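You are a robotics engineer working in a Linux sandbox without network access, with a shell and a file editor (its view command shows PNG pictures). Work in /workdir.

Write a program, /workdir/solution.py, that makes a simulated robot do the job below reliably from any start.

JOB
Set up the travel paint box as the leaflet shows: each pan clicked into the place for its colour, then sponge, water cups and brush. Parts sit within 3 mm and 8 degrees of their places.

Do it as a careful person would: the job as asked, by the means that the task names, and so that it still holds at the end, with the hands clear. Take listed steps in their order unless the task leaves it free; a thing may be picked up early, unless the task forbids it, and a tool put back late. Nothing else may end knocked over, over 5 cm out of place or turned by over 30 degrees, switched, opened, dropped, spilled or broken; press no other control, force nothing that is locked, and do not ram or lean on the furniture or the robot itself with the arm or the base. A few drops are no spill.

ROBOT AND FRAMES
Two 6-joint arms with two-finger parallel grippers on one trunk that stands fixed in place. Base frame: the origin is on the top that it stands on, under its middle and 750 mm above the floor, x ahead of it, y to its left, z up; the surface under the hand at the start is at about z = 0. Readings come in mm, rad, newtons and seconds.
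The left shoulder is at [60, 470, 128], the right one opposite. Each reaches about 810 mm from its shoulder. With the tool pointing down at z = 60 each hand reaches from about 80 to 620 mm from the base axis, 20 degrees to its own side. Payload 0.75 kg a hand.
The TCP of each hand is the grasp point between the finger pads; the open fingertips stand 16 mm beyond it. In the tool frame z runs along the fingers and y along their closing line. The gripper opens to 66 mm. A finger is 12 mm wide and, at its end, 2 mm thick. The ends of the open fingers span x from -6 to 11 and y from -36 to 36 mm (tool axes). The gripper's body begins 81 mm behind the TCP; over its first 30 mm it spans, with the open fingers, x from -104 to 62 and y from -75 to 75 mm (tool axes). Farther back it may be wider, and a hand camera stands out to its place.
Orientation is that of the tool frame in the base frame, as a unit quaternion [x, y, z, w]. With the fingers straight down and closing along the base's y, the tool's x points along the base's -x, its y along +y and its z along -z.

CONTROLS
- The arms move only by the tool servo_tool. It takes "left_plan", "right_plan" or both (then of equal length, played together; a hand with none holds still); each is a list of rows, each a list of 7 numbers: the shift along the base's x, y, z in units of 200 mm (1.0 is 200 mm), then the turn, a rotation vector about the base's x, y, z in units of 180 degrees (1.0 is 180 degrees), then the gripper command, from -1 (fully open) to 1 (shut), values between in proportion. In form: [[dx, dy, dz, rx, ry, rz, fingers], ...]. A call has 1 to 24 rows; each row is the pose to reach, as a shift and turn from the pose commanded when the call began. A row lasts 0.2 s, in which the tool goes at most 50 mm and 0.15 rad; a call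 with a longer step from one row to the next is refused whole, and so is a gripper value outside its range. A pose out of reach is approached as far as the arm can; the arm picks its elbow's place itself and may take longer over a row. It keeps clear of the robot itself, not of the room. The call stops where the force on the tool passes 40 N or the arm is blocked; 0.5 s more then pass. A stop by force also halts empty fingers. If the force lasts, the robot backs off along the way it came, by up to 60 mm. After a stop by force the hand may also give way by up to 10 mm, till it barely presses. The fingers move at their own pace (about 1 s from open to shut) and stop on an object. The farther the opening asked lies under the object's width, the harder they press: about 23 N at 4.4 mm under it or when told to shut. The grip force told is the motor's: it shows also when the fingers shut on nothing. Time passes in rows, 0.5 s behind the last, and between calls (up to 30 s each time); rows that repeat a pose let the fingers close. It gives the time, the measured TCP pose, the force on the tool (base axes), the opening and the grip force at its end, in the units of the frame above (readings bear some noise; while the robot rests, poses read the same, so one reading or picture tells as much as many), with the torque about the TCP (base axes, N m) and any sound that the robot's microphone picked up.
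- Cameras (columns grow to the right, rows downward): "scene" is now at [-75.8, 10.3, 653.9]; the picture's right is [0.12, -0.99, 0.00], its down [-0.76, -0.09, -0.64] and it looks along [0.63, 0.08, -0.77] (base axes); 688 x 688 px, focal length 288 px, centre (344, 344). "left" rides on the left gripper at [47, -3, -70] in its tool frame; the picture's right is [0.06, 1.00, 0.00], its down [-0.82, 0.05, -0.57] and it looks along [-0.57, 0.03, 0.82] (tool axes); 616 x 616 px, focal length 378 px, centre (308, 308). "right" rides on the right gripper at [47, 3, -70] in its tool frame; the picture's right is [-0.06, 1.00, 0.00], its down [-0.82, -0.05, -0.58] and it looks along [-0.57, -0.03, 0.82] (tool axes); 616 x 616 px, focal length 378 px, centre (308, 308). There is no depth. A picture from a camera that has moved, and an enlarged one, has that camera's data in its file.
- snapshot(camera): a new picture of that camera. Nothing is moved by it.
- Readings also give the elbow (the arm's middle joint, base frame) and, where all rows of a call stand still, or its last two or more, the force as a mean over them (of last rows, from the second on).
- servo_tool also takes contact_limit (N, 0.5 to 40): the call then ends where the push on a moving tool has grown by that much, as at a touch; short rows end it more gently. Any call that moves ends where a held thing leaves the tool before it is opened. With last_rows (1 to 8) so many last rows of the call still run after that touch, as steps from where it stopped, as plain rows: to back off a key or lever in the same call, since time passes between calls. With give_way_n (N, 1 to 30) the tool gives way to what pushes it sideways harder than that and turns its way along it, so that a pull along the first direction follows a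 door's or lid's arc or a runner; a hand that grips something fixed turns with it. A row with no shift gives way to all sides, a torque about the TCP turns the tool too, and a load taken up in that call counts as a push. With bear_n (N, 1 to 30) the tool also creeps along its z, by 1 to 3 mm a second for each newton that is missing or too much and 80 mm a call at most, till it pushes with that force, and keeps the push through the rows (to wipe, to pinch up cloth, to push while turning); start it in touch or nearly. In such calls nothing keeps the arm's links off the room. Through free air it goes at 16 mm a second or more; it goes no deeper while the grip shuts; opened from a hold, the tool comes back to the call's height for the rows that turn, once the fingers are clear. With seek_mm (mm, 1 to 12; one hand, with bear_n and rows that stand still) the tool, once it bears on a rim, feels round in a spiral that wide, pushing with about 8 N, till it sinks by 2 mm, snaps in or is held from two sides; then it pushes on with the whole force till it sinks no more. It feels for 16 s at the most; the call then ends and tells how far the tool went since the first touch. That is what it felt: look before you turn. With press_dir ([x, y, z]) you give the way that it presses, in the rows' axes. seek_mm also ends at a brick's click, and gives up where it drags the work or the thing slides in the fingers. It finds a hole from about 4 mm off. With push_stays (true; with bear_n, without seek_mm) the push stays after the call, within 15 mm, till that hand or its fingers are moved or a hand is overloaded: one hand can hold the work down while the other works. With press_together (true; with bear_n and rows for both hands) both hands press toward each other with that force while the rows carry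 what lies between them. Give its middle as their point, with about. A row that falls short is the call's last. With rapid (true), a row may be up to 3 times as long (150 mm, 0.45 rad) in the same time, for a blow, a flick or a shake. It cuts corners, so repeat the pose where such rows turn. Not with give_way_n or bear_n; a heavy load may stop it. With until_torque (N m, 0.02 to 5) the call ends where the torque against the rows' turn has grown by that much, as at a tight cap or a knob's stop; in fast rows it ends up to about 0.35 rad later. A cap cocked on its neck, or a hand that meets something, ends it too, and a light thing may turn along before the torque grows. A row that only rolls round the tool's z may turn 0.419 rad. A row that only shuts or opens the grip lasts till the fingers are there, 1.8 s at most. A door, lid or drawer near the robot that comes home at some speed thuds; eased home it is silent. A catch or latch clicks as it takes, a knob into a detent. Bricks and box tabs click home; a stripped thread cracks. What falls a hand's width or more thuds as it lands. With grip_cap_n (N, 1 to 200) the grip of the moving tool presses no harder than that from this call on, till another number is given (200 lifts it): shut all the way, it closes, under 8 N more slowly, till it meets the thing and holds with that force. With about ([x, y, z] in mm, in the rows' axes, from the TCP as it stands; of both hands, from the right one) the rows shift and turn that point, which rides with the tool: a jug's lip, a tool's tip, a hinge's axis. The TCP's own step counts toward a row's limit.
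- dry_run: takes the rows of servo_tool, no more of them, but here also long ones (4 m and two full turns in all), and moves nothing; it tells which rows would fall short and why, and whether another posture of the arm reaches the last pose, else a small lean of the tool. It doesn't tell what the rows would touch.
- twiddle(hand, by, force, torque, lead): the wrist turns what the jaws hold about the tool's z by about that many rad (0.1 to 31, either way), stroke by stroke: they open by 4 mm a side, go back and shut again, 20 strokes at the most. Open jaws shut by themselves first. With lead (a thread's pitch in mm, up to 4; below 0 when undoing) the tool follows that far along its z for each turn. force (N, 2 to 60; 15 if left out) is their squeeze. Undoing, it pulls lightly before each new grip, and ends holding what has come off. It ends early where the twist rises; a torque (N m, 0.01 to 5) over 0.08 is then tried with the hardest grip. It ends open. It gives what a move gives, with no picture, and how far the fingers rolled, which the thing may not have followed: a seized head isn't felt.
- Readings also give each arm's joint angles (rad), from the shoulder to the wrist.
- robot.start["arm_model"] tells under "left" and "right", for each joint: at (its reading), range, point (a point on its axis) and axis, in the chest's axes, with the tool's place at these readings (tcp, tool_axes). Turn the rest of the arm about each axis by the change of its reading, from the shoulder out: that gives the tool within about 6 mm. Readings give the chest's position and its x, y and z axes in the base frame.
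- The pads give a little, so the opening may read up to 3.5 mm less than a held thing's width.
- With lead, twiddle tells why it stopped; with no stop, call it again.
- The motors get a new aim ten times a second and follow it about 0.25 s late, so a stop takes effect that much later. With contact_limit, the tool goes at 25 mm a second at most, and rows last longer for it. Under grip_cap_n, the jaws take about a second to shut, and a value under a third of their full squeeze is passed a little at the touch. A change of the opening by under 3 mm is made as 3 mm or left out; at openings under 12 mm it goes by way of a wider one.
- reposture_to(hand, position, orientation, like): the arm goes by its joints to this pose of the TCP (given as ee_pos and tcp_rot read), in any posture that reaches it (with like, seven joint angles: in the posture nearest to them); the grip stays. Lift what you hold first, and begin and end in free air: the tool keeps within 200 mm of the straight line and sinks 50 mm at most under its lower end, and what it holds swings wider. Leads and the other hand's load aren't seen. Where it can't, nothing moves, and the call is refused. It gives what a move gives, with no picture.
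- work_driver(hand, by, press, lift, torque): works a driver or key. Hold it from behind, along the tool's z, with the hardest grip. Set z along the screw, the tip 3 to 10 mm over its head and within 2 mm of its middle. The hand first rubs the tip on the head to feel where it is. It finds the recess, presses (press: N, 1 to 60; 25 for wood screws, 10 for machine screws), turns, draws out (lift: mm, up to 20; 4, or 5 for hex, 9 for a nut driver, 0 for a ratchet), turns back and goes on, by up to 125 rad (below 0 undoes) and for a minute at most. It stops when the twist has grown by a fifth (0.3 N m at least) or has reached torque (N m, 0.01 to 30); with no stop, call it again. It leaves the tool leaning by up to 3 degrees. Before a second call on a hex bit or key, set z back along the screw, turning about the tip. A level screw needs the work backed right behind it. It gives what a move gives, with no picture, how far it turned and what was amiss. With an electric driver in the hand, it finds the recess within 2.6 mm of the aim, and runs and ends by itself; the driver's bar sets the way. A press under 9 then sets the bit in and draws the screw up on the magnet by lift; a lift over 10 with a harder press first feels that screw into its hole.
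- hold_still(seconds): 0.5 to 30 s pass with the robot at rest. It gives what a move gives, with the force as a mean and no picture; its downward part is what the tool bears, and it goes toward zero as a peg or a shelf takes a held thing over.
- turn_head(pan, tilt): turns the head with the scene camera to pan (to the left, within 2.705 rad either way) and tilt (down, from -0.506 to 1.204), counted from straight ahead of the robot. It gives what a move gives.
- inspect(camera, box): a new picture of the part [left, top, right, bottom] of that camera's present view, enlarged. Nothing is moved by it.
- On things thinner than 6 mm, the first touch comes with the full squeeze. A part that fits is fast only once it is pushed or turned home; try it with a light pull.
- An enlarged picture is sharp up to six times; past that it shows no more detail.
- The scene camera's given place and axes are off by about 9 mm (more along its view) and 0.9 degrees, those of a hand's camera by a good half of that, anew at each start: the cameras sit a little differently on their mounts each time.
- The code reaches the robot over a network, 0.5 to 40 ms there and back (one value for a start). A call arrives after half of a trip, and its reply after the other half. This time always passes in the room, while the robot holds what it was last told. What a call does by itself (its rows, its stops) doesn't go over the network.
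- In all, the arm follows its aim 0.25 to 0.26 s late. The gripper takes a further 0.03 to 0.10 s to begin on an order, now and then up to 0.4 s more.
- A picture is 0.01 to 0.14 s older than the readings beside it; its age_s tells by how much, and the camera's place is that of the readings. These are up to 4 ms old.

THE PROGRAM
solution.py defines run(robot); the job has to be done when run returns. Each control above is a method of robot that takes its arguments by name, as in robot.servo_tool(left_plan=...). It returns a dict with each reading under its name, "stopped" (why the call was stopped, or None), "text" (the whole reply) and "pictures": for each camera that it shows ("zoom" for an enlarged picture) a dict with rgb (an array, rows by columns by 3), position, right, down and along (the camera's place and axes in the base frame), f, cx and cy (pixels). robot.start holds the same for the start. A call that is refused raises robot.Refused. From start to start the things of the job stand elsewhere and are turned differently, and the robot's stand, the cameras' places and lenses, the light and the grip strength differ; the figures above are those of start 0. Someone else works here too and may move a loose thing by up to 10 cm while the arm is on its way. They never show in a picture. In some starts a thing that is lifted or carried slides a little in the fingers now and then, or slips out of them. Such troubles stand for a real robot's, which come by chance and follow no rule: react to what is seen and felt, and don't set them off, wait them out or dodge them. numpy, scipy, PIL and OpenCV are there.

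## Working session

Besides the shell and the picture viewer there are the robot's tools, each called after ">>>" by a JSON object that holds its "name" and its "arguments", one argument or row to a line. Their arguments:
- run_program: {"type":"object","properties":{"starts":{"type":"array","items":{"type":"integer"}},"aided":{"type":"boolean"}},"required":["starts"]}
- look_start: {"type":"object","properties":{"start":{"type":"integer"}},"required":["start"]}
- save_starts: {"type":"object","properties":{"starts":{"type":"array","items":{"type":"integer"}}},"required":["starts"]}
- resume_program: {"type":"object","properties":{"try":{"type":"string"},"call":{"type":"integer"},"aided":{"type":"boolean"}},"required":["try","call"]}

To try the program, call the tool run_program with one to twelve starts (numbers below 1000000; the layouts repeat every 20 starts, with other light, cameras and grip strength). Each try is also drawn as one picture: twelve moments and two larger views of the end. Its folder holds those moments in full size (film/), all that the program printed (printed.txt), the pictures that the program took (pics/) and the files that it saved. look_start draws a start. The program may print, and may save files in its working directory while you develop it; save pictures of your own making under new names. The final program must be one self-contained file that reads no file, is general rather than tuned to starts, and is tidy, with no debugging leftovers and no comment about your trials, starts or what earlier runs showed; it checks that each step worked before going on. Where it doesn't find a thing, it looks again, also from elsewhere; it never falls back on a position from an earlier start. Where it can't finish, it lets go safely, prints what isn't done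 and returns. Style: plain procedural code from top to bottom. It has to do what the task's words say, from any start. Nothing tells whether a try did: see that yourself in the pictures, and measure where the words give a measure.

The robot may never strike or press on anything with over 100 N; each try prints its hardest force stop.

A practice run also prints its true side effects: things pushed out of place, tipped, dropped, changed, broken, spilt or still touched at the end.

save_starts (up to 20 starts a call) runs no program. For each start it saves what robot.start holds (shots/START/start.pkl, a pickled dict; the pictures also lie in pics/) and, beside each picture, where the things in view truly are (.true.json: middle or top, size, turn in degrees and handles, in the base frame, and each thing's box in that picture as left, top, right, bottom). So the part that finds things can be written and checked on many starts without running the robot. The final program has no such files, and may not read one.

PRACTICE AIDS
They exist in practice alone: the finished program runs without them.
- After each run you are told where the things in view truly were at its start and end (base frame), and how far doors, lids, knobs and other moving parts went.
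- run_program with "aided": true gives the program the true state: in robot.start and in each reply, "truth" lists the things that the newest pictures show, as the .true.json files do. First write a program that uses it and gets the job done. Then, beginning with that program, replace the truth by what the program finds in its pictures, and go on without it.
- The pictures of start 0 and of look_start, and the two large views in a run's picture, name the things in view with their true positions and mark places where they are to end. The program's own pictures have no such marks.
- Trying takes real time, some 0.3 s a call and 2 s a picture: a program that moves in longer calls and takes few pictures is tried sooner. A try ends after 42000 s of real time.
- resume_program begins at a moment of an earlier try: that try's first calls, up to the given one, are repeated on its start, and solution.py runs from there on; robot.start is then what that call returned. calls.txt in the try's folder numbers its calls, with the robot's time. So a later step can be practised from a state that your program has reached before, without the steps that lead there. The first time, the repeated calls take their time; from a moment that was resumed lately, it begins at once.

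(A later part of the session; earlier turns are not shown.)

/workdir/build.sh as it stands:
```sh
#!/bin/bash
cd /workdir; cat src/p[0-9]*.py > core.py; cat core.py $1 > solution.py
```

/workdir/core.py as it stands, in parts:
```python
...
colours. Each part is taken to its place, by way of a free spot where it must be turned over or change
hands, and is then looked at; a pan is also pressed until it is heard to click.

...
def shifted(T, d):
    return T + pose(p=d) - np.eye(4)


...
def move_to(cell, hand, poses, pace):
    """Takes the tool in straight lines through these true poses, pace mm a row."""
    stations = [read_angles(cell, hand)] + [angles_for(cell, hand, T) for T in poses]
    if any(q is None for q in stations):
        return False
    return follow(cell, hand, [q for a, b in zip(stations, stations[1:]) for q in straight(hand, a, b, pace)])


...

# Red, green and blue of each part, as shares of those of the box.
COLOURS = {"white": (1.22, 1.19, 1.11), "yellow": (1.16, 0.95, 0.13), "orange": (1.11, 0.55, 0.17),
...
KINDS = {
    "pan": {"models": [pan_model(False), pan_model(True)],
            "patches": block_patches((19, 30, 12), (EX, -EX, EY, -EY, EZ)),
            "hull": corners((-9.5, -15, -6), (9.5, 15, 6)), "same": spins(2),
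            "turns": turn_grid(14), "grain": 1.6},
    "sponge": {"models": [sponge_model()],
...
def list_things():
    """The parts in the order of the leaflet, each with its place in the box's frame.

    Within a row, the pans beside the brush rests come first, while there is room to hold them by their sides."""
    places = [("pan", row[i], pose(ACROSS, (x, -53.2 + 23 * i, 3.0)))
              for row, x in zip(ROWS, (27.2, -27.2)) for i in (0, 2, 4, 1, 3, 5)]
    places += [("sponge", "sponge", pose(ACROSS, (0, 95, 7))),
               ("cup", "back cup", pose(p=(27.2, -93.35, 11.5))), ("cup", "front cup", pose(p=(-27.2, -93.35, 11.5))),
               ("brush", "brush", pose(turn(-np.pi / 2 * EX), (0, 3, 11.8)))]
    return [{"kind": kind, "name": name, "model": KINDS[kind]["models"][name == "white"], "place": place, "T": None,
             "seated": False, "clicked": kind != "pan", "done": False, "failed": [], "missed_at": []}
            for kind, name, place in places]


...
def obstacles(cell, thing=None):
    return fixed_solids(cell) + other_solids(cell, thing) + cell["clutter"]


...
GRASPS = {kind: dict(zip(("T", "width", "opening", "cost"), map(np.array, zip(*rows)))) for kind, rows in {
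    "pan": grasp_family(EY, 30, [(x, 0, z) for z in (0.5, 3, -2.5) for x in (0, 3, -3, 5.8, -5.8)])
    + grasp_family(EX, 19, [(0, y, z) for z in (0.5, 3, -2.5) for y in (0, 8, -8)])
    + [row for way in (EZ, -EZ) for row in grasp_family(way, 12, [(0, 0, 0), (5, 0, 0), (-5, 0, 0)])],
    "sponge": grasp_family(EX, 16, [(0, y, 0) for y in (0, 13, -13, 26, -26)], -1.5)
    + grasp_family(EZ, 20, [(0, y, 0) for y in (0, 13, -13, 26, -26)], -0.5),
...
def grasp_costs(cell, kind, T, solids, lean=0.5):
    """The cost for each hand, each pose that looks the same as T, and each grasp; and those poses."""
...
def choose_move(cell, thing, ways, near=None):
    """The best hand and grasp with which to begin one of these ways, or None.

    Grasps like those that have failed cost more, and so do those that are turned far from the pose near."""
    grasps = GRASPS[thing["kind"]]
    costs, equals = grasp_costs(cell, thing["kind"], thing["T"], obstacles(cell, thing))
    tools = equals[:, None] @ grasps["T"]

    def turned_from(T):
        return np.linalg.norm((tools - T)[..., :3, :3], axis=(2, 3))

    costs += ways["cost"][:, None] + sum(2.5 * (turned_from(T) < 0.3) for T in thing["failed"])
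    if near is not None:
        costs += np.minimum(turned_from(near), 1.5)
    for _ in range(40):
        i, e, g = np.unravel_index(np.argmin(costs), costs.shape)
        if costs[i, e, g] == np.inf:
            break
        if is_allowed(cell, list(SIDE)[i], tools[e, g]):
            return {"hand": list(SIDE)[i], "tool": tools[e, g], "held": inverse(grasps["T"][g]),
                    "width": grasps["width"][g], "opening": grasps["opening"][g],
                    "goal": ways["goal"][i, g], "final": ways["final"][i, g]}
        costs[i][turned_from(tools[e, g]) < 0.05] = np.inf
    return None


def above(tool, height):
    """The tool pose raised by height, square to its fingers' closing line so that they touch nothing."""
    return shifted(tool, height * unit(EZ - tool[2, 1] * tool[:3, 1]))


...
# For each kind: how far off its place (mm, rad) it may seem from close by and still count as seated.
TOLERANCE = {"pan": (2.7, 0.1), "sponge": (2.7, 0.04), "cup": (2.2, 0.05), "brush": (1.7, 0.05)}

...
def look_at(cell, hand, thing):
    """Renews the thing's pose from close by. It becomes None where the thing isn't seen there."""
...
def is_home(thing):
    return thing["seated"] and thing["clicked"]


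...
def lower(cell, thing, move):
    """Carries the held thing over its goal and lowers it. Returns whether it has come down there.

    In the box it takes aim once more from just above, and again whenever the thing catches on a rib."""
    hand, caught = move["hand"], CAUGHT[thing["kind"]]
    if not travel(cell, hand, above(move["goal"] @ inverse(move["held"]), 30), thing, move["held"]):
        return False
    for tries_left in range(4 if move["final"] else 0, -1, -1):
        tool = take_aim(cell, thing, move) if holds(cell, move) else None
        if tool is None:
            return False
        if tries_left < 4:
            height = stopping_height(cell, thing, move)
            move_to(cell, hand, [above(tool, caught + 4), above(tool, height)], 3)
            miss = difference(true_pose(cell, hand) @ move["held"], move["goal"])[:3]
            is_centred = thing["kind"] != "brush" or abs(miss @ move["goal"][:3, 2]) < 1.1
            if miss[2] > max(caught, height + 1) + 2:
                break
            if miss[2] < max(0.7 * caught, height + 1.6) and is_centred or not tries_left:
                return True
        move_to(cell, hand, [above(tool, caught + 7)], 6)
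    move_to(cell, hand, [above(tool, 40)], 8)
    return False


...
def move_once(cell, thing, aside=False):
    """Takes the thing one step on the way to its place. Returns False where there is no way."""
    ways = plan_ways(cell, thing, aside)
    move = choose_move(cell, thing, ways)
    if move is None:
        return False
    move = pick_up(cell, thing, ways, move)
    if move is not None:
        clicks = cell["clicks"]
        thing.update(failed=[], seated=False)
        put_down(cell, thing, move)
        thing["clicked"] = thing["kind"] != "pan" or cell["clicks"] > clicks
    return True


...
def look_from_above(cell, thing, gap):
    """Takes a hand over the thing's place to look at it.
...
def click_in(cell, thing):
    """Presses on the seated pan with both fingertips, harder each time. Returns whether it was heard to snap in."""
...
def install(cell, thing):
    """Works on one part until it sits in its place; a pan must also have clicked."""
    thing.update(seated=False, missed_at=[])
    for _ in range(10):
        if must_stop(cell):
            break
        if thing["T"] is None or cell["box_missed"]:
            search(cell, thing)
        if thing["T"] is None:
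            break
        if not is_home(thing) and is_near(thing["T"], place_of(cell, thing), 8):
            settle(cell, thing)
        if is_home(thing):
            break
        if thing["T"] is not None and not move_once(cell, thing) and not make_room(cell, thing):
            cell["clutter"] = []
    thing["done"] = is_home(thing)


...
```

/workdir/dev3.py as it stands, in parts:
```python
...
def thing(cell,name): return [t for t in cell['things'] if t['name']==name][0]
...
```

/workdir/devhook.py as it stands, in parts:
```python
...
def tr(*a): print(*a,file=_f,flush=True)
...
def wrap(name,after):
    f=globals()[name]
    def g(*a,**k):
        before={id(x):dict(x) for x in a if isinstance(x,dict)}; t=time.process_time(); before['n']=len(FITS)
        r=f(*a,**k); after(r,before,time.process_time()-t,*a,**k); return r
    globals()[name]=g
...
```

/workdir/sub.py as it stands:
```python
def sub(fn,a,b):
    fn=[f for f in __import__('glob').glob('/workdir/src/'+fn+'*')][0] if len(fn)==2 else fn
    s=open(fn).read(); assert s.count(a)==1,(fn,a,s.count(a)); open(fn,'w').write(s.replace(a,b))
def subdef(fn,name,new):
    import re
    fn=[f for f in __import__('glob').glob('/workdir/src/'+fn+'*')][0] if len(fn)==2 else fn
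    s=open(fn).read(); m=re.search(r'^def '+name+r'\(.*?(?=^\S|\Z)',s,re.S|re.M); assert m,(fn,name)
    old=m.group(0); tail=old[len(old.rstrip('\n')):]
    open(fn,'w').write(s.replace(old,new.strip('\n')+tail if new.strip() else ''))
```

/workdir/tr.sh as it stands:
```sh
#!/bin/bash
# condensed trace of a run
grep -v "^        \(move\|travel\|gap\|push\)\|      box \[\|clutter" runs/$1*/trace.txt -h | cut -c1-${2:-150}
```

```bash
cd /workdir && cp -r src src_v5 && cat > edit3.py <<'EOF'
from sub import *
sub('p6','''             "seated": False, "clicked": kind != "pan", "done": False, "failed": [], "missed_at": []}''',
'''             "seated": False, "pressed": kind not in PRESSED_IN, "done": False, "failed": [], "missed_at": [], "slack": 0}''')
sub('p6','''# Red, green and blue''','''PRESSED_IN = ("pan", "sponge")

# Red, green and blue''')
sub('p6','''PRESSED_IN = ("pan", "sponge")
''','''# The kinds that are pressed home once they are in their places.
PRESSED_IN = ("pan", "sponge")
''')
sub('p6','''    return [{"kind": kind, "name": name, "model": KINDS[kind]["models"][name == "white"], "place": place, "T": None,
             "seated": False, "pressed": kind not in PRESSED_IN, "done": False, "failed": [], "missed_at": [], "slack": 0}
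''','''    return [{"kind": kind, "name": name, "model": KINDS[kind]["models"][name == "white"], "place": place, "T": None,
             "seated": False, "pressed": kind not in PRESSED_IN, "done": False, "failed": [], "missed_at": [],
             "slack": 0.0}
''')
sub('p9','''thing["seated"] and thing["clicked"]''','''thing["seated"] and thing["pressed"]''')
sub('p9','''thing["clicked"] = thing["kind"] != "pan" or cell["clicks"] > clicks''','''thing["pressed"] = thing["kind"] not in PRESSED_IN or cell["clicks"] > clicks''')
subdef('p9','settle','''
def pat_down(cell, thing):
    """Presses lightly on both ends of the seated sponge, as either may hang on a rim. Returns whether it did."""
    found = look_from_above(cell, thing, 6)
    if found is None:
        return False
    hand, tool = found
    ends = [shifted(tool, way * thing["T"][:3, 1]) for way in (30, -30)]
    patted = all(move_to(cell, hand, [above(end, 12), above(end, -3)], 5) and move_to(cell, hand, [above(end, 12)], 8)
                 for end in ends)
    move_to(cell, hand, [above(tool, 20)], 8)
    look_at(cell, hand, thing)
    return patted


def settle(cell, thing):
    """Makes sure of a part that lies at its place: it is looked at, and pressed home if that is still to do."""
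    if thing["pressed"]:
        look_from_above(cell, thing, 45)
    elif thing["kind"] == "sponge":
        thing["pressed"] = pat_down(cell, thing)
    else:
        thing["pressed"] = click_in(cell, thing) or thing["seated"] and click_in(cell, thing)
''')
sub('p9','"sponge": (2.7, 0.04)','"sponge": (2.7, 0.06)')
sub('p9','''miss[2] < max(0.7 * caught, height + 1.6)''','''miss[2] < max(min(0.7 * caught, 3.1), height + 1.6)''')
sub('p9','''    thing.update(seated=False, missed_at=[])
''','''    thing.update(seated=False, missed_at=[], slack=0.0)
''')
sub('p9','''            cell["clutter"] = []
''','''            cell["clutter"], thing["slack"] = [], min(thing["slack"] + 1.5, 4.5)
''')
sub('p9','''    """Works on one part until it sits in its place; a pan must also have clicked."""''',
'''    """Works on one part until it sits in its place, pressed home. Where no grasp has room, tighter ones are tried."""''')
sub('p8','''    grasps = GRASPS[thing["kind"]]
    costs, equals = grasp_costs(cell, thing["kind"], thing["T"], obstacles(cell, thing))
''','''    grasps, (table, *others) = GRASPS[thing["kind"]], obstacles(cell, thing)
    solids = [table] + [planes + (0, 0, 0, thing["slack"]) for planes in others]
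    costs, equals = grasp_costs(cell, thing["kind"], thing["T"], solids)
''')
sub('p1','''hands, and is then looked at; a pan is also pressed until it is heard to click.''','''hands, and is then looked at; a pan is also pressed until it is heard to click, the sponge patted down.''')
EOF
python edit3.py && cat >> devhook.py <<'EOF'
wrap('pat_down',lambda r,b,t,cell,th:tr('  PAT',th['name'],r))
EOF
./build.sh devhook.py && awk 'length>120' core.py; python -c "import ast;ast.parse(open('solution.py').read())"; grep -n "clicked" src/*; ./tr.sh 023_start125 | grep -n -i -B2 -A12 "brown" | head -120
```

```text
111-  CLICK black True
112-== INSTALL black True cpu 2 real 493
113: plan brown  cpu 6 call 229 t=471
114:    look pic 69 brown moved [ 2.9 -1.1 -0.7 -0.1 -1.4 -0.2] at [181.9 386.5   5.4] tilt 1 share 0.77 len 182 col 0.08
115-        not allowed [182.5 386.5  23.5] [-9.9 -0.1  1.6]
116-        not allowed [185.  386.5  22.2] [-9.5 -0.1  3.3]
117-        not allowed [183.1 386.5  24.3] [ 8.7  0.1 -4.8]
118:  PICK brown FAILED
119: plan brown  cpu 6 call 232 t=484
120-        not allowed [182.5 386.5  23.5] [-9.9 -0.1  1.6]
121-        not allowed [185.  386.5  22.2] [-9.5 -0.1  3.3]
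122-        not allowed [183.1 386.5  24.3] [ 8.7  0.1 -4.8]
123: plan brown  cpu 5 call 232 t=484
124-        not allowed [182.5 386.5  23.5] [-9.9 -0.1  1.6]
125-        not allowed [185.  386.5  22.2] [-9.5 -0.1  3.3]
126-        not allowed [183.1 386.5  24.3] [ 8.7  0.1 -4.8]
127: plan brown  cpu 5 call 232 t=484
128-        not allowed [182.5 386.5  23.5] [-9.9 -0.1  1.6]
129-        not allowed [185.  386.5  22.2] [-9.5 -0.1  3.3]
130-        not allowed [183.1 386.5  24.3] [ 8.7  0.1 -4.8]
131: plan brown  cpu 5 call 232 t=484
132-        not allowed [182.5 386.5  23.5] [-9.9 -0.1  1.6]
133-        not allowed [185.  386.5  22.2] [-9.5 -0.1  3.3]
134-        not allowed [183.1 386.5  24.3] [ 8.7  0.1 -4.8]
135: plan brown  cpu 5 call 232 t=484
136-        not allowed [182.5 386.5  23.5] [-9.9 -0.1  1.6]
137-        not allowed [185.  386.5  22.2] [-9.5 -0.1  3.3]
138-        not allowed [183.1 386.5  24.3] [ 8.7  0.1 -4.8]
139: plan brown  cpu 5 call 232 t=484
140-        not allowed [182.5 386.5  23.5] [-9.9 -0.1  1.6]
141-        not allowed [185.  386.5  22.2] [-9.5 -0.1  3.3]
142-        not allowed [183.1 386.5  24.3] [ 8.7  0.1 -4.8]
143: plan brown  cpu 5 call 232 t=484
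144-        not allowed [182.5 386.5  23.5] [-9.9 -0.1  1.6]
145-        not allowed [185.  386.5  22.2] [-9.5 -0.1  3.3]
146-        not allowed [183.1 386.5  24.3] [ 8.7  0.1 -4.8]
147: plan brown  cpu 5 call 232 t=484
148-        not allowed [182.5 386.5  23.5] [-9.9 -0.1  1.6]
149-        not allowed [185.  386.5  22.2] [-9.5 -0.1  3.3]
150-        not allowed [183.1 386.5  24.3] [ 8.7  0.1 -4.8]
151: plan brown  cpu 6 call 232 t=484
152-        not allowed [182.5 386.5  23.5] [-9.9 -0.1  1.6]
153-        not allowed [185.  386.5  22.2] [-9.5 -0.1  3.3]
154-        not allowed [183.1 386.5  24.3] [ 8.7  0.1 -4.8]
155:== INSTALL brown False cpu 55 real 580
156- plan teal  cpu 0 call 232 t=484
157-    look pic 70 teal moved [  -1.3    0.3   -1.3   -0.     0.8 -180. ] at [ 514.4 -164.    17.6] tilt 1 share 0.87 len 183 col 0.25
158-  PICK teal right w30 o43 tilt 21>20 final gap 29.1
159-    held pic 71 [-0.2 -0.2  1.2  0.1  0.8  0.1] share 0.85 len 146 gap 29.1
160-    held pic 72 [-0.2 -0.2  1.3  0.1  0.9  0.1] share 0.86 len 146 gap 29.1
161-      stop at -1.5
162-      LETGO dz 0.0 F 5.0 gap 29.1 ff 15.5 | dz 0.2 F 1.2 gap 29.1 ff 16.1 | dz 0.5 F -0.4 gap 36.1 ff 0.0
163-      seated? teal True [-0.   0.2  0.7  0.8  0.3  0.1] share 0.88 len 155 col 0.16
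164-    look pic 73 teal SEATED
165-      seated? teal True [-0.   0.2  0.9  0.4 -0.2  0.2] share 0.88 len 184 col 0.26
166-    look pic 74 teal SEATED
167-      !! call 256 t=582 stopped None heard snap
--
222-      seated? blue True [-0.4 -0.1 -0.  -0.2  1.4  0.7] share 0.90 len 165 col 0.05
223-== CHECK clicks 11 loose 5
224: plan brown  cpu 7 call 322 t=695
225-        not allowed [182.5 386.5  23.5] [-9.9 -0.1  1.6]
226:    look pic 91 brown moved [ 0.3  0.  -1.   0.4 -3.8  0.1] at [182.1 386.5   4.5] tilt 5 share 0.85 len 155 col 0.03
227-        not allowed [181.5 386.4  22.6] [-10.   -0.1   0.9]
228-        not allowed [186.9 386.5  21.6] [-9.7 -0.1  2.6]
229-        not allowed [179.5 386.4  20.7] [ 9.1  0.1 -4.2]
230-        not allowed [182.  386.4  22.4] [ 8.2  0.1 -5.8]
231:  PICK brown FAILED
232: plan brown  cpu 7 call 324 t=706
233-        not allowed [181.5 386.4  22.6] [-10.   -0.1   0.9]
234-        not allowed [179.5 386.4  20.7] [ 9.1  0.1 -4.2]
235-        not allowed [182.  386.4  22.4] [ 8.2  0.1 -5.8]
236-        not allowed [186.9 386.5  21.6] [-9.7 -0.1  2.6]
237: plan brown  cpu 7 call 324 t=706
238-        not allowed [181.5 386.4  22.6] [-10.   -0.1   0.9]
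239-        not allowed [179.5 386.4  20.7] [ 9.1  0.1 -4.2]
240-        not allowed [182.  386.4  22.4] [ 8.2  0.1 -5.8]
241-        not allowed [186.9 386.5  21.6] [-9.7 -0.1  2.6]
242: plan brown  cpu 6 call 324 t=706
243-        not allowed [181.5 386.4  22.6] [-10.   -0.1   0.9]
244-        not allowed [179.5 386.4  20.7] [ 9.1  0.1 -4.2]
245-        not allowed [182.  386.4  22.4] [ 8.2  0.1 -5.8]
246-        not allowed [186.9 386.5  21.6] [-9.7 -0.1  2.6]
247: plan brown  cpu 6 call 324 t=706
248-        not allowed [181.5 386.4  22.6] [-10.   -0.1   0.9]
249-        not allowed [179.5 386.4  20.7] [ 9.1  0.1 -4.2]
250-        not allowed [182.  386.4  22.4] [ 8.2  0.1 -5.8]
251-        not allowed [186.9 386.5  21.6] [-9.7 -0.1  2.6]
252: plan brown  cpu 6 call 324 t=706
253-        not allowed [181.5 386.4  22.6] [-10.   -0.1   0.9]
254-        not allowed [179.5 386.4  20.7] [ 9.1  0.1 -4.2]
255-        not allowed [182.  386.4  22.4] [ 8.2  0.1 -5.8]
256-        not allowed [186.9 386.5  21.6] [-9.7 -0.1  2.6]
257: plan brown  cpu 6 call 324 t=706
258-        not allowed [181.5 386.4  22.6] [-10.   -0.1   0.9]
259-        not allowed [179.5 386.4  20.7] [ 9.1  0.1 -4.2]
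260-        not allowed [182.  386.4  22.4] [ 8.2  0.1 -5.8]
261-        not allowed [186.9 386.5  21.6] [-9.7 -0.1  2.6]
262: plan brown  cpu 6 call 324 t=706
263-        not allowed [181.5 386.4  22.6] [-10.   -0.1   0.9]
264-        not allowed [179.5 386.4  20.7] [ 9.1  0.1 -4.2]
265-        not allowed [182.  386.4  22.4] [ 8.2  0.1 -5.8]
266-        not allowed [186.9 386.5  21.6] [-9.7 -0.1  2.6]
267: plan brown  cpu 6 call 324 t=706
268-        not allowed [181.5 386.4  22.6] [-10.   -0.1   0.9]
269-        not allowed [179.5 386.4  20.7] [ 9.1  0.1 -4.2]
270-        not allowed [182.  386.4  22.4] [ 8.2  0.1 -5.8]
271-        not allowed [186.9 386.5  21.6] [-9.7 -0.1  2.6]
272: plan brown  cpu 6 call 324 t=706
273-        not allowed [181.5 386.4  22.6] [-10.   -0.1   0.9]
274-        not allowed [179.5 386.4  20.7] [ 9.1  0.1 -4.2]
275-        not allowed [182.  386.4  22.4] [ 8.2  0.1 -5.8]
276-        not allowed [186.9 386.5  21.6] [-9.7 -0.1  2.6]
277:== INSTALL brown False cpu 65 real 814
278-      seated? purple True [-0.3  0.1 -0.1  0.2  1.5  0.2] share 0.87 len 162 col 0.10
279-      seated? red True [-0.7 -0.1  0.9  0.1  0.4  0. ] share 0.85 len 165 col 0.13
280-      seated? yellow True [-1.1 -0.4  1.5 -0.4 -0.2 -0.2] share 0.91 len 167 col 0.06
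281-      seated? pink True [-0.5  0.1  0.3  0.8  0.6 -0.2] share 0.85 len 163 col 0.03
282-      seated? orange True [-0.4 -0.1  0.2  0.2  0.5 -0.5] share 0.91 len 163 col 0.07
283-      seated? white True [ 0.3  0.  -0.3 -0.1  1.1  0.4] share 0.94 len 131 col 0.01
```

>>> {"name": "run_program", "arguments": {
  "starts": [125,117,128,131,134,139,140,141,143,145,137,138]
}}

```text
start 125: the program ran to its end; ended at 914 s after 473 calls; force stops 0; side effects: none; picture: runs/026_start125/film.png
truly, at the start (base frame, mm): firm sponge block middle [452.0, 314.0, 23.0], turned -150.0 degrees; small water cup middle [404.0, -52.0, 27.0], turned -92.0 degrees; small water cup middle [353.0, -189.0, 27.0], turned 68.0 degrees; short travel brush middle [466.0, -122.0, 28.0], turned -90.0 degrees; white full pan middle [237.0, -88.0, 19.0], turned -44.0 degrees; yellow full pan middle [211.0, 289.0, 19.0], turned 79.0 degrees; orange full pan middle [420.0, -233.0, 6.0], turned -101.0 degrees; red full pan middle [341.0, 287.0, 19.0], turned 86.0 degrees; pink full pan middle [178.0, 105.0, 12.0], turned -90.0 degrees; purple full pan middle [383.0, -118.0, 19.0], turned -38.0 degrees; blue full pan middle [199.0, 159.0, 19.0], turned -112.0 degrees; teal full pan middle [521.0, -160.0, 19.0], turned 74.0 degrees; green full pan middle [285.0, -95.0, 19.0], turned -55.0 degrees; brown full pan middle [181.0, 385.0, 6.0], turned -179.0 degrees; grey full pan middle [177.0, 208.0, 12.0], turned 124.0 degrees; black full pan middle [292.0, -227.0, 15.0], turned -26.0 degrees
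truly, at the end (base frame, mm): firm sponge block middle [291.0, 186.0, 25.0], turned 90.0 degrees; small water cup middle [264.0, -1.0, 30.0], turned -70.0 degrees; small water cup middle [317.0, -1.0, 30.0], turned 113.0 degrees; short travel brush middle [291.0, 95.0, 30.0], turned -90.0 degrees; white full pan middle [318.0, 153.0, 21.0], turned 90.0 degrees; yellow full pan middle [318.0, 130.0, 21.0], turned 90.0 degrees; orange full pan middle [318.0, 107.0, 21.0], turned 90.0 degrees; red full pan middle [318.0, 84.0, 21.0], turned 90.0 degrees; pink full pan middle [318.0, 61.0, 21.0], turned -90.0 degrees; purple full pan middle [318.0, 39.0, 21.0], turned -90.0 degrees; blue full pan middle [264.0, 153.0, 21.0], turned -90.0 degrees; teal full pan middle [264.0, 130.0, 21.0], turned 90.0 degrees; green full pan middle [264.0, 107.0, 21.0], turned 90.0 degrees; brown full pan middle [264.0, 84.0, 21.0], turned 90.0 degrees; grey full pan middle [264.0, 61.0, 21.0], turned 90.0 degrees; black full pan middle [264.0, 39.0, 21.0], turned 91.0 degrees
The paint box is set up.
calls 457 real 1043 cpu 106

start 117: the program ran to its end; ended at 966 s after 495 calls; force stops 0; side effects: none; picture: runs/026_start117/film.png
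truly, at the start (base frame, mm): firm sponge block middle [356.0, 375.0, 23.0], turned 166.0 degrees; small water cup middle [379.0, -123.0, 27.0], turned -142.0 degrees; small water cup middle [202.0, -180.0, 27.0], turned 78.0 degrees; short travel brush middle [466.0, -122.0, 28.0], turned -90.0 degrees; white full pan middle [259.0, -73.0, 19.0], turned 172.0 degrees; yellow full pan middle [170.0, 276.0, 10.0], turned -150.0 degrees; orange full pan middle [310.0, -142.0, 19.0], turned -162.0 degrees; red full pan middle [408.0, 346.0, 19.0], turned -57.0 degrees; pink full pan middle [506.0, 333.0, 19.0], turned -135.0 degrees; purple full pan middle [551.0, -184.0, 19.0], turned -141.0 degrees; blue full pan middle [411.0, 406.0, 15.0], turned -41.0 degrees; teal full pan middle [421.0, -213.0, 19.0], turned 93.0 degrees; green full pan middle [184.0, 91.0, 14.0], turned -89.0 degrees; brown full pan middle [214.0, 327.0, 19.0], turned -178.0 degrees; grey full pan middle [179.0, 177.0, 13.0], turned -114.0 degrees; black full pan middle [292.0, -206.0, 19.0], turned -37.0 degrees
truly, at the end (base frame, mm): firm sponge block middle [292.0, 186.0, 25.0], turned -90.0 degrees; small water cup middle [320.0, -1.0, 30.0], turned -140.0 degrees; small water cup middle [266.0, -2.0, 30.0], turned 61.0 degrees; short travel brush middle [292.0, 93.0, 30.0], turned -90.0 degrees; white full pan middle [319.0, 153.0, 21.0], turned -90.0 degrees; yellow full pan middle [319.0, 130.0, 21.0], turned 90.0 degrees; orange full pan middle [319.0, 107.0, 21.0], turned 90.0 degrees; red full pan middle [319.0, 84.0, 21.0], turned -90.0 degrees; pink full pan middle [319.0, 62.0, 21.0], turned 90.0 degrees; purple full pan middle [319.0, 39.0, 21.0], turned -90.0 degrees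; blue full pan middle [265.0, 153.0, 21.0], turned -90.0 degrees; teal full pan middle [265.0, 130.0, 21.0], turned -90.0 degrees; green full pan middle [265.0, 107.0, 21.0], turned -90.0 degrees; brown full pan middle [265.0, 84.0, 21.0], turned -90.0 degrees; grey full pan middle [265.0, 62.0, 21.0], turned -90.0 degrees; black full pan middle [265.0, 39.0, 21.0], turned 89.0 degrees
The paint box is set up.
calls 489 real 1122 cpu 115

start 128: the program ran to its end; ended at 945 s after 482 calls; force stops 0; side effects: none; picture: runs/026_start128/film.png
truly, at the start (base frame, mm): firm sponge block middle [169.0, 204.0, 8.0], turned -167.0 degrees; small water cup middle [406.0, -255.0, 27.0], turned -61.0 degrees; small water cup middle [535.0, -299.0, 27.0], turned -126.0 degrees; short travel brush middle [467.0, -222.0, 28.0], turned -90.0 degrees; white full pan middle [268.0, -197.0, 19.0], turned -123.0 degrees; yellow full pan middle [387.0, 154.0, 19.0], turned 161.0 degrees; orange full pan middle [379.0, -328.0, 14.0], turned -180.0 degrees; red full pan middle [307.0, 259.0, 19.0], turned -165.0 degrees; pink full pan middle [181.0, 315.0, 6.0], turned 148.0 degrees; purple full pan middle [330.0, -209.0, 19.0], turned 15.0 degrees; blue full pan middle [389.0, 296.0, 19.0], turned -174.0 degrees; teal full pan middle [183.0, -330.0, 6.0], turned -135.0 degrees; green full pan middle [200.0, -245.0, 19.0], turned -36.0 degrees; brown full pan middle [479.0, 227.0, 19.0], turned 18.0 degrees; grey full pan middle [466.0, 278.0, 19.0], turned 152.0 degrees; black full pan middle [206.0, -173.0, 19.0], turned -105.0 degrees
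truly, at the end (base frame, mm): firm sponge block middle [291.0, 86.0, 25.0], turned -90.0 degrees; small water cup middle [318.0, -101.0, 30.0], turned -46.0 degrees; small water cup middle [264.0, -101.0, 30.0], turned -52.0 degrees; short travel brush middle [292.0, -5.0, 30.0], turned -90.0 degrees; white full pan middle [318.0, 53.0, 21.0], turned 90.0 degrees; yellow full pan middle [318.0, 30.0, 21.0], turned 90.0 degrees; orange full pan middle [318.0, 7.0, 21.0], turned -90.0 degrees; red full pan middle [318.0, -15.0, 21.0], turned 90.0 degrees; pink full pan middle [318.0, -38.0, 21.0], turned -90.0 degrees; purple full pan middle [318.0, -61.0, 21.0], turned -90.0 degrees; blue full pan middle [264.0, 53.0, 21.0], turned 90.0 degrees; teal full pan middle [264.0, 30.0, 21.0], turned 90.0 degrees; green full pan middle [264.0, 7.0, 21.0], turned -90.0 degrees; brown full pan middle [264.0, -15.0, 21.0], turned -90.0 degrees; grey full pan middle [264.0, -38.0, 21.0], turned 90.0 degrees; black full pan middle [264.0, -61.0, 21.0], turned -90.0 degrees
The paint box is set up.
calls 476 real 993 cpu 93

start 131: the program ran to its end; ended at 1045 s after 516 calls; force stops 0; side effects: none; picture: runs/026_start131/film.png
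truly, at the start (base frame, mm): firm sponge block middle [465.0, 263.0, 23.0], turned -40.0 degrees; small water cup middle [353.0, -77.0, 27.0], turned 71.0 degrees; small water cup middle [419.0, -146.0, 27.0], turned -14.0 degrees; short travel brush middle [466.0, -122.0, 28.0], turned -90.0 degrees; white full pan middle [503.0, -167.0, 19.0], turned -70.0 degrees; yellow full pan middle [208.0, 295.0, 19.0], turned -133.0 degrees; orange full pan middle [207.0, -203.0, 19.0], turned -103.0 degrees; red full pan middle [266.0, 372.0, 19.0], turned 2.0 degrees; pink full pan middle [170.0, 374.0, 10.0], turned 32.0 degrees; purple full pan middle [194.0, -90.0, 19.0], turned -81.0 degrees; blue full pan middle [461.0, 345.0, 19.0], turned 5.0 degrees; teal full pan middle [275.0, -137.0, 19.0], turned 85.0 degrees; green full pan middle [318.0, -202.0, 19.0], turned 178.0 degrees; brown full pan middle [410.0, 412.0, 6.0], turned 80.0 degrees; grey full pan middle [417.0, 330.0, 19.0], turned -178.0 degrees; black full pan middle [433.0, -232.0, 12.0], turned 0.0 degrees
truly, at the end (base frame, mm): firm sponge block middle [292.0, 185.0, 25.0], turned 90.0 degrees; small water cup middle [264.0, -2.0, 30.0], turned 143.0 degrees; small water cup middle [319.0, -1.0, 30.0], turned -2.0 degrees; short travel brush middle [293.0, 93.0, 30.0], turned -90.0 degrees; white full pan middle [319.0, 153.0, 21.0], turned 89.0 degrees; yellow full pan middle [319.0, 130.0, 21.0], turned -90.0 degrees; orange full pan middle [319.0, 107.0, 21.0], turned 89.0 degrees; red full pan middle [319.0, 84.0, 21.0], turned 90.0 degrees; pink full pan middle [319.0, 62.0, 21.0], turned -90.0 degrees; purple full pan middle [319.0, 39.0, 21.0], turned 90.0 degrees; blue full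 pan middle [265.0, 153.0, 21.0], turned 90.0 degrees; teal full pan middle [265.0, 130.0, 21.0], turned -90.0 degrees; green full pan middle [265.0, 107.0, 21.0], turned 90.0 degrees; brown full pan middle [265.0, 84.0, 21.0], turned -90.0 degrees; grey full pan middle [265.0, 62.0, 21.0], turned 89.0 degrees; black full pan middle [265.0, 39.0, 21.0], turned 90.0 degrees
The paint box is set up.
calls 508 real 1160 cpu 97

start 134: the program ran to its end; ended at 1029 s after 497 calls; force stops 0; side effects: none; picture: runs/026_start134/film.png
truly, at the start (base frame, mm): firm sponge block middle [174.0, 301.0, 8.0], turned 156.0 degrees; small water cup middle [408.0, -171.0, 27.0], turned -23.0 degrees; small water cup middle [260.0, -304.0, 27.0], turned -25.0 degrees; short travel brush middle [467.0, -222.0, 28.0], turned -90.0 degrees; white full pan middle [234.0, -166.0, 19.0], turned -27.0 degrees; yellow full pan middle [335.0, 240.0, 19.0], turned -174.0 degrees; orange full pan middle [526.0, -250.0, 19.0], turned -36.0 degrees; red full pan middle [423.0, 243.0, 19.0], turned 57.0 degrees; pink full pan middle [323.0, 152.0, 19.0], turned -119.0 degrees; purple full pan middle [281.0, -177.0, 19.0], turned 35.0 degrees; blue full pan middle [170.0, 77.0, 6.0], turned -64.0 degrees; teal full pan middle [181.0, -177.0, 13.0], turned 111.0 degrees; green full pan middle [205.0, -257.0, 19.0], turned -5.0 degrees; brown full pan middle [377.0, 295.0, 19.0], turned 85.0 degrees; grey full pan middle [199.0, 224.0, 19.0], turned -27.0 degrees; black full pan middle [419.0, -314.0, 19.0], turned 118.0 degrees
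truly, at the end (base frame, mm): firm sponge block middle [291.0, 92.0, 32.0], turned 90.0 degrees; small water cup middle [266.0, -96.0, 30.0], turned 5.0 degrees; small water cup middle [320.0, -95.0, 30.0], turned -12.0 degrees; short travel brush middle [292.0, 1.0, 35.0], turned -90.0 degrees; white full pan middle [319.0, 59.0, 27.0], turned 90.0 degrees; yellow full pan middle [319.0, 36.0, 27.0], turned 90.0 degrees; orange full pan middle [319.0, 13.0, 26.0], turned 90.0 degrees; red full pan middle [319.0, -9.0, 25.0], turned -90.0 degrees; pink full pan middle [319.0, -32.0, 24.0], turned 90.0 degrees; purple full pan middle [319.0, -55.0, 23.0], turned -90.0 degrees; blue full pan middle [265.0, 59.0, 27.0], turned -90.0 degrees; teal full pan middle [265.0, 36.0, 27.0], turned -91.0 degrees; green full pan middle [265.0, 13.0, 26.0], turned 90.0 degrees; brown full pan middle [265.0, -10.0, 25.0], turned 90.0 degrees; grey full pan middle [265.0, -32.0, 24.0], turned -90.0 degrees; black full pan middle [265.0, -55.0, 23.0], turned 90.0 degrees
The paint box is set up.
calls 493 real 1209 cpu 136

start 139: the program ran to its end; ended at 1084 s after 529 calls; force stops 0; side effects: none; picture: runs/026_start139/film.png
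truly, at the start (base frame, mm): firm sponge block middle [243.0, 423.0, 8.0], turned 145.0 degrees; small water cup middle [157.0, -90.0, 17.0], turned -87.0 degrees; small water cup middle [264.0, -111.0, 27.0], turned 170.0 degrees; short travel brush middle [466.0, -122.0, 28.0], turned -90.0 degrees; white full pan middle [210.0, -169.0, 19.0], turned -164.0 degrees; yellow full pan middle [180.0, 244.0, 13.0], turned 136.0 degrees; orange full pan middle [326.0, -73.0, 19.0], turned 134.0 degrees; red full pan middle [408.0, 333.0, 19.0], turned -116.0 degrees; pink full pan middle [330.0, 304.0, 19.0], turned 68.0 degrees; purple full pan middle [176.0, 1.0, 6.0], turned -90.0 degrees; blue full pan middle [183.0, 123.0, 13.0], turned 90.0 degrees; teal full pan middle [358.0, -245.0, 10.0], turned 113.0 degrees; green full pan middle [296.0, -235.0, 12.0], turned -8.0 degrees; brown full pan middle [177.0, 338.0, 10.0], turned -176.0 degrees; grey full pan middle [490.0, 335.0, 19.0], turned 74.0 degrees; black full pan middle [226.0, -240.0, 10.0], turned -87.0 degrees
truly, at the end (base frame, mm): firm sponge block middle [291.0, 186.0, 25.0], turned 90.0 degrees; small water cup middle [264.0, -1.0, 30.0], turned 10.0 degrees; small water cup middle [318.0, -1.0, 30.0], turned 173.0 degrees; short travel brush middle [291.0, 94.0, 30.0], turned -90.0 degrees; white full pan middle [318.0, 153.0, 21.0], turned -91.0 degrees; yellow full pan middle [318.0, 130.0, 21.0], turned 90.0 degrees; orange full pan middle [318.0, 107.0, 21.0], turned -90.0 degrees; red full pan middle [318.0, 84.0, 21.0], turned -90.0 degrees; pink full pan middle [318.0, 62.0, 21.0], turned 90.0 degrees; purple full pan middle [318.0, 39.0, 21.0], turned -90.0 degrees; blue full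 pan middle [264.0, 153.0, 21.0], turned 89.0 degrees; teal full pan middle [264.0, 130.0, 21.0], turned 90.0 degrees; green full pan middle [264.0, 107.0, 21.0], turned -91.0 degrees; brown full pan middle [264.0, 84.0, 21.0], turned 90.0 degrees; grey full pan middle [264.0, 62.0, 21.0], turned -90.0 degrees; black full pan middle [264.0, 39.0, 21.0], turned 90.0 degrees
The paint box is set up.
calls 519 real 1198 cpu 125

start 140: the program ran to its end; ended at 1093 s after 550 calls; force stops 2, the hardest at 43 N; side effects: none; picture: runs/026_start140/film.png
truly, at the start (base frame, mm): firm sponge block middle [478.0, 361.0, 23.0], turned -134.0 degrees; small water cup middle [397.0, -95.0, 27.0], turned -90.0 degrees; small water cup middle [196.0, -210.0, 27.0], turned 40.0 degrees; short travel brush middle [466.0, -122.0, 28.0], turned -90.0 degrees; white full pan middle [413.0, -153.0, 19.0], turned 179.0 degrees; yellow full pan middle [156.0, 171.0, 6.0], turned -30.0 degrees; orange full pan middle [365.0, -231.0, 13.0], turned 178.0 degrees; red full pan middle [197.0, 406.0, 15.0], turned -22.0 degrees; pink full pan middle [403.0, 359.0, 19.0], turned 30.0 degrees; purple full pan middle [368.0, -176.0, 19.0], turned 17.0 degrees; blue full pan middle [180.0, 72.0, 13.0], turned -122.0 degrees; teal full pan middle [273.0, -126.0, 19.0], turned -126.0 degrees; green full pan middle [199.0, 2.0, 19.0], turned 93.0 degrees; brown full pan middle [446.0, 279.0, 19.0], turned -13.0 degrees; grey full pan middle [355.0, 390.0, 19.0], turned 37.0 degrees; black full pan middle [249.0, -230.0, 13.0], turned 0.0 degrees
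truly, at the end (base frame, mm): firm sponge block middle [293.0, 186.0, 25.0], turned -90.0 degrees; small water cup middle [322.0, -1.0, 30.0], turned -75.0 degrees; small water cup middle [267.0, -1.0, 30.0], turned -3.0 degrees; short travel brush middle [295.0, 93.0, 30.0], turned -91.0 degrees; white full pan middle [321.0, 153.0, 21.0], turned -90.0 degrees; yellow full pan middle [321.0, 130.0, 21.0], turned 90.0 degrees; orange full pan middle [321.0, 107.0, 21.0], turned 90.0 degrees; red full pan middle [321.0, 84.0, 21.0], turned 90.0 degrees; pink full pan middle [321.0, 61.0, 21.0], turned -90.0 degrees; purple full pan middle [321.0, 39.0, 21.0], turned 90.0 degrees; blue full pan middle [267.0, 153.0, 21.0], turned 90.0 degrees; teal full pan middle [267.0, 130.0, 21.0], turned -90.0 degrees; green full pan middle [267.0, 107.0, 21.0], turned 90.0 degrees; brown full pan middle [267.0, 84.0, 21.0], turned 90.0 degrees; grey full pan middle [267.0, 61.0, 21.0], turned -90.0 degrees; black full pan middle [267.0, 39.0, 21.0], turned 91.0 degrees
The paint box is set up.
calls 545 real 1309 cpu 174

start 141: the program ran to its end; ended at 1080 s after 550 calls; force stops 0; side effects: none; picture: runs/026_start141/film.png
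truly, at the start (base frame, mm): firm sponge block middle [180.0, 164.0, 19.0], turned 136.0 degrees; small water cup middle [175.0, -149.0, 20.0], turned 74.0 degrees; small water cup middle [261.0, -45.0, 27.0], turned 55.0 degrees; short travel brush middle [466.0, -72.0, 28.0], turned -90.0 degrees; white full pan middle [207.0, -18.0, 19.0], turned 122.0 degrees; yellow full pan middle [416.0, 430.0, 19.0], turned 104.0 degrees; orange full pan middle [420.0, -74.0, 19.0], turned 79.0 degrees; red full pan middle [370.0, 462.0, 6.0], turned 96.0 degrees; pink full pan middle [166.0, 367.0, 10.0], turned -33.0 degrees; purple full pan middle [277.0, -108.0, 19.0], turned -83.0 degrees; blue full pan middle [281.0, 304.0, 19.0], turned 22.0 degrees; teal full pan middle [233.0, -167.0, 19.0], turned 26.0 degrees; green full pan middle [393.0, -30.0, 19.0], turned -102.0 degrees; brown full pan middle [467.0, 411.0, 19.0], turned -21.0 degrees; grey full pan middle [287.0, 464.0, 12.0], turned -1.0 degrees; black full pan middle [207.0, -77.0, 19.0], turned 162.0 degrees
truly, at the end (base frame, mm): firm sponge block middle [290.0, 236.0, 25.0], turned -90.0 degrees; small water cup middle [263.0, 48.0, 30.0], turned -146.0 degrees; small water cup middle [316.0, 48.0, 30.0], turned 82.0 degrees; short travel brush middle [290.0, 144.0, 30.0], turned -90.0 degrees; white full pan middle [317.0, 202.0, 21.0], turned 90.0 degrees; yellow full pan middle [317.0, 179.0, 21.0], turned 90.0 degrees; orange full pan middle [317.0, 156.0, 21.0], turned 90.0 degrees; red full pan middle [317.0, 134.0, 21.0], turned -90.0 degrees; pink full pan middle [317.0, 111.0, 21.0], turned 90.0 degrees; purple full pan middle [317.0, 88.0, 21.0], turned -91.0 degrees; blue full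 pan middle [263.0, 202.0, 21.0], turned -90.0 degrees; teal full pan middle [263.0, 179.0, 21.0], turned -90.0 degrees; green full pan middle [263.0, 157.0, 21.0], turned 90.0 degrees; brown full pan middle [263.0, 134.0, 21.0], turned -90.0 degrees; grey full pan middle [263.0, 111.0, 21.0], turned -90.0 degrees; black full pan middle [263.0, 88.0, 21.0], turned 90.0 degrees
The paint box is set up.
calls 544 real 1222 cpu 123

start 143: the program ran to its end; ended at 967 s after 503 calls; force stops 0; side effects: none; picture: runs/026_start143/film.png
truly, at the start (base frame, mm): firm sponge block middle [427.0, 371.0, 23.0], turned -112.0 degrees; small water cup middle [393.0, -164.0, 27.0], turned -127.0 degrees; small water cup middle [157.0, -140.0, 17.0], turned 88.0 degrees; short travel brush middle [466.0, -122.0, 28.0], turned -90.0 degrees; white full pan middle [548.0, -150.0, 19.0], turned -114.0 degrees; yellow full pan middle [229.0, 279.0, 19.0], turned -90.0 degrees; orange full pan middle [268.0, -184.0, 19.0], turned -153.0 degrees; red full pan middle [340.0, 413.0, 6.0], turned 79.0 degrees; pink full pan middle [327.0, 294.0, 19.0], turned -125.0 degrees; purple full pan middle [171.0, 21.0, 10.0], turned 76.0 degrees; blue full pan middle [468.0, 230.0, 19.0], turned 175.0 degrees; teal full pan middle [208.0, -30.0, 19.0], turned 5.0 degrees; green full pan middle [204.0, -87.0, 19.0], turned -118.0 degrees; brown full pan middle [375.0, 268.0, 19.0], turned -6.0 degrees; grey full pan middle [208.0, 406.0, 16.0], turned 23.0 degrees; black full pan middle [305.0, -85.0, 19.0], turned -141.0 degrees
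truly, at the end (base frame, mm): firm sponge block middle [292.0, 186.0, 25.0], turned -89.0 degrees; small water cup middle [321.0, -1.0, 30.0], turned -105.0 degrees; small water cup middle [267.0, -1.0, 30.0], turned -119.0 degrees; short travel brush middle [293.0, 94.0, 30.0], turned -90.0 degrees; white full pan middle [320.0, 153.0, 21.0], turned -89.0 degrees; yellow full pan middle [320.0, 130.0, 21.0], turned -90.0 degrees; orange full pan middle [320.0, 107.0, 21.0], turned 91.0 degrees; red full pan middle [320.0, 84.0, 21.0], turned -90.0 degrees; pink full pan middle [320.0, 61.0, 21.0], turned 90.0 degrees; purple full pan middle [321.0, 39.0, 21.0], turned 90.0 degrees; blue full pan middle [266.0, 152.0, 21.0], turned -90.0 degrees; teal full pan middle [266.0, 129.0, 21.0], turned -90.0 degrees; green full pan middle [266.0, 107.0, 21.0], turned 90.0 degrees; brown full pan middle [266.0, 84.0, 21.0], turned 90.0 degrees; grey full pan middle [266.0, 61.0, 21.0], turned 90.0 degrees; black full pan middle [267.0, 38.0, 21.0], turned -90.0 degrees
The paint box is set up.
calls 499 real 1117 cpu 110

start 145: the program ran to its end; ended at 979 s after 527 calls; force stops 1, the hardest at 40 N; side effects: none; picture: runs/026_start145/film.png
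truly, at the start (base frame, mm): firm sponge block middle [452.0, 314.0, 23.0], turned -150.0 degrees; small water cup middle [404.0, -52.0, 27.0], turned -92.0 degrees; small water cup middle [353.0, -189.0, 27.0], turned 68.0 degrees; short travel brush middle [466.0, -122.0, 28.0], turned -90.0 degrees; white full pan middle [237.0, -88.0, 19.0], turned -44.0 degrees; yellow full pan middle [211.0, 289.0, 19.0], turned 79.0 degrees; orange full pan middle [420.0, -233.0, 6.0], turned -101.0 degrees; red full pan middle [341.0, 287.0, 19.0], turned 86.0 degrees; pink full pan middle [178.0, 105.0, 12.0], turned -90.0 degrees; purple full pan middle [383.0, -118.0, 19.0], turned -38.0 degrees; blue full pan middle [199.0, 159.0, 19.0], turned -112.0 degrees; teal full pan middle [521.0, -160.0, 19.0], turned 74.0 degrees; green full pan middle [285.0, -95.0, 19.0], turned -55.0 degrees; brown full pan middle [181.0, 385.0, 6.0], turned -179.0 degrees; grey full pan middle [177.0, 208.0, 12.0], turned 124.0 degrees; black full pan middle [292.0, -227.0, 15.0], turned -26.0 degrees
truly, at the end (base frame, mm): firm sponge block middle [293.0, 186.0, 25.0], turned -90.0 degrees; small water cup middle [267.0, -1.0, 30.0], turned -74.0 degrees; small water cup middle [320.0, -1.0, 30.0], turned 111.0 degrees; short travel brush middle [293.0, 94.0, 30.0], turned -90.0 degrees; white full pan middle [321.0, 153.0, 21.0], turned 90.0 degrees; yellow full pan middle [321.0, 130.0, 21.0], turned 90.0 degrees; orange full pan middle [321.0, 107.0, 21.0], turned -90.0 degrees; red full pan middle [320.0, 84.0, 21.0], turned 91.0 degrees; pink full pan middle [320.0, 61.0, 21.0], turned -90.0 degrees; purple full pan middle [320.0, 39.0, 21.0], turned 90.0 degrees; blue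 full pan middle [267.0, 153.0, 21.0], turned -90.0 degrees; teal full pan middle [267.0, 130.0, 21.0], turned 90.0 degrees; green full pan middle [267.0, 107.0, 21.0], turned 90.0 degrees; brown full pan middle [266.0, 84.0, 21.0], turned 89.0 degrees; grey full pan middle [266.0, 61.0, 21.0], turned 89.0 degrees; black full pan middle [266.0, 39.0, 21.0], turned 89.0 degrees
The paint box is set up.
calls 517 real 1118 cpu 94

start 137: the program ran to its end; ended at 982 s after 483 calls; force stops 0; side effects: none; picture: runs/026_start137/film.png
truly, at the start (base frame, mm): firm sponge block middle [356.0, 375.0, 23.0], turned 166.0 degrees; small water cup middle [379.0, -123.0, 27.0], turned -142.0 degrees; small water cup middle [202.0, -180.0, 27.0], turned 78.0 degrees; short travel brush middle [466.0, -122.0, 28.0], turned -90.0 degrees; white full pan middle [259.0, -73.0, 19.0], turned 172.0 degrees; yellow full pan middle [170.0, 276.0, 10.0], turned -150.0 degrees; orange full pan middle [310.0, -142.0, 19.0], turned -162.0 degrees; red full pan middle [408.0, 346.0, 19.0], turned -57.0 degrees; pink full pan middle [506.0, 333.0, 19.0], turned -135.0 degrees; purple full pan middle [551.0, -184.0, 19.0], turned -142.0 degrees; blue full pan middle [411.0, 406.0, 15.0], turned -41.0 degrees; teal full pan middle [421.0, -213.0, 19.0], turned 93.0 degrees; green full pan middle [184.0, 91.0, 14.0], turned -89.0 degrees; brown full pan middle [214.0, 327.0, 19.0], turned -178.0 degrees; grey full pan middle [179.0, 177.0, 13.0], turned -114.0 degrees; black full pan middle [292.0, -206.0, 19.0], turned -37.0 degrees
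truly, at the end (base frame, mm): firm sponge block middle [291.0, 186.0, 25.0], turned -90.0 degrees; small water cup middle [320.0, -1.0, 30.0], turned -116.0 degrees; small water cup middle [265.0, -2.0, 30.0], turned 52.0 degrees; short travel brush middle [292.0, 93.0, 30.0], turned -90.0 degrees; white full pan middle [319.0, 153.0, 21.0], turned -89.0 degrees; yellow full pan middle [319.0, 130.0, 21.0], turned 90.0 degrees; orange full pan middle [319.0, 107.0, 21.0], turned 89.0 degrees; red full pan middle [319.0, 84.0, 21.0], turned -90.0 degrees; pink full pan middle [319.0, 61.0, 21.0], turned 90.0 degrees; purple full pan middle [319.0, 39.0, 21.0], turned 90.0 degrees; blue full pan middle [265.0, 152.0, 21.0], turned -89.0 degrees; teal full pan middle [265.0, 130.0, 21.0], turned -90.0 degrees; green full pan middle [265.0, 107.0, 21.0], turned -90.0 degrees; brown full pan middle [265.0, 84.0, 21.0], turned -90.0 degrees; grey full pan middle [265.0, 61.0, 21.0], turned -90.0 degrees; black full pan middle [265.0, 38.0, 21.0], turned 90.0 degrees
The paint box is set up.
calls 475 real 1184 cpu 164

start 138: the program ran to its end; ended at 1060 s after 534 calls; force stops 0; side effects: none; picture: runs/026_start138/film.png
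truly, at the start (base frame, mm): firm sponge block middle [461.0, 330.0, 23.0], turned -66.0 degrees; small water cup middle [378.0, -70.0, 27.0], turned -169.0 degrees; small water cup middle [414.0, -209.0, 27.0], turned -79.0 degrees; short travel brush middle [466.0, -122.0, 28.0], turned -90.0 degrees; white full pan middle [169.0, -17.0, 10.0], turned 17.0 degrees; yellow full pan middle [222.0, 383.0, 19.0], turned 28.0 degrees; orange full pan middle [220.0, -104.0, 19.0], turned -83.0 degrees; red full pan middle [296.0, 318.0, 19.0], turned 39.0 degrees; pink full pan middle [425.0, 278.0, 19.0], turned 114.0 degrees; purple full pan middle [302.0, -65.0, 19.0], turned -165.0 degrees; blue full pan middle [304.0, 239.0, 19.0], turned 80.0 degrees; teal full pan middle [196.0, -60.0, 19.0], turned 62.0 degrees; green full pan middle [162.0, 72.0, 6.0], turned 5.0 degrees; brown full pan middle [185.0, 293.0, 15.0], turned 72.0 degrees; grey full pan middle [194.0, 190.0, 19.0], turned -89.0 degrees; black full pan middle [196.0, -235.0, 10.0], turned 74.0 degrees
truly, at the end (base frame, mm): firm sponge block middle [291.0, 185.0, 25.0], turned 90.0 degrees; small water cup middle [318.0, -2.0, 30.0], turned -152.0 degrees; small water cup middle [264.0, -2.0, 30.0], turned -12.0 degrees; short travel brush middle [291.0, 92.0, 30.0], turned -90.0 degrees; white full pan middle [318.0, 151.0, 21.0], turned -90.0 degrees; yellow full pan middle [318.0, 129.0, 21.0], turned 90.0 degrees; orange full pan middle [318.0, 106.0, 21.0], turned -90.0 degrees; red full pan middle [318.0, 83.0, 21.0], turned 90.0 degrees; pink full pan middle [318.0, 60.0, 21.0], turned 90.0 degrees; purple full pan middle [318.0, 37.0, 21.0], turned -89.0 degrees; blue full pan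 middle [264.0, 151.0, 21.0], turned 90.0 degrees; teal full pan middle [264.0, 129.0, 21.0], turned 90.0 degrees; green full pan middle [264.0, 106.0, 21.0], turned -90.0 degrees; brown full pan middle [264.0, 83.0, 21.0], turned 89.0 degrees; grey full pan middle [264.0, 60.0, 21.0], turned -90.0 degrees; black full pan middle [264.0, 37.0, 21.0], turned 90.0 degrees
The paint box is set up.
calls 524 real 1256 cpu 175
```

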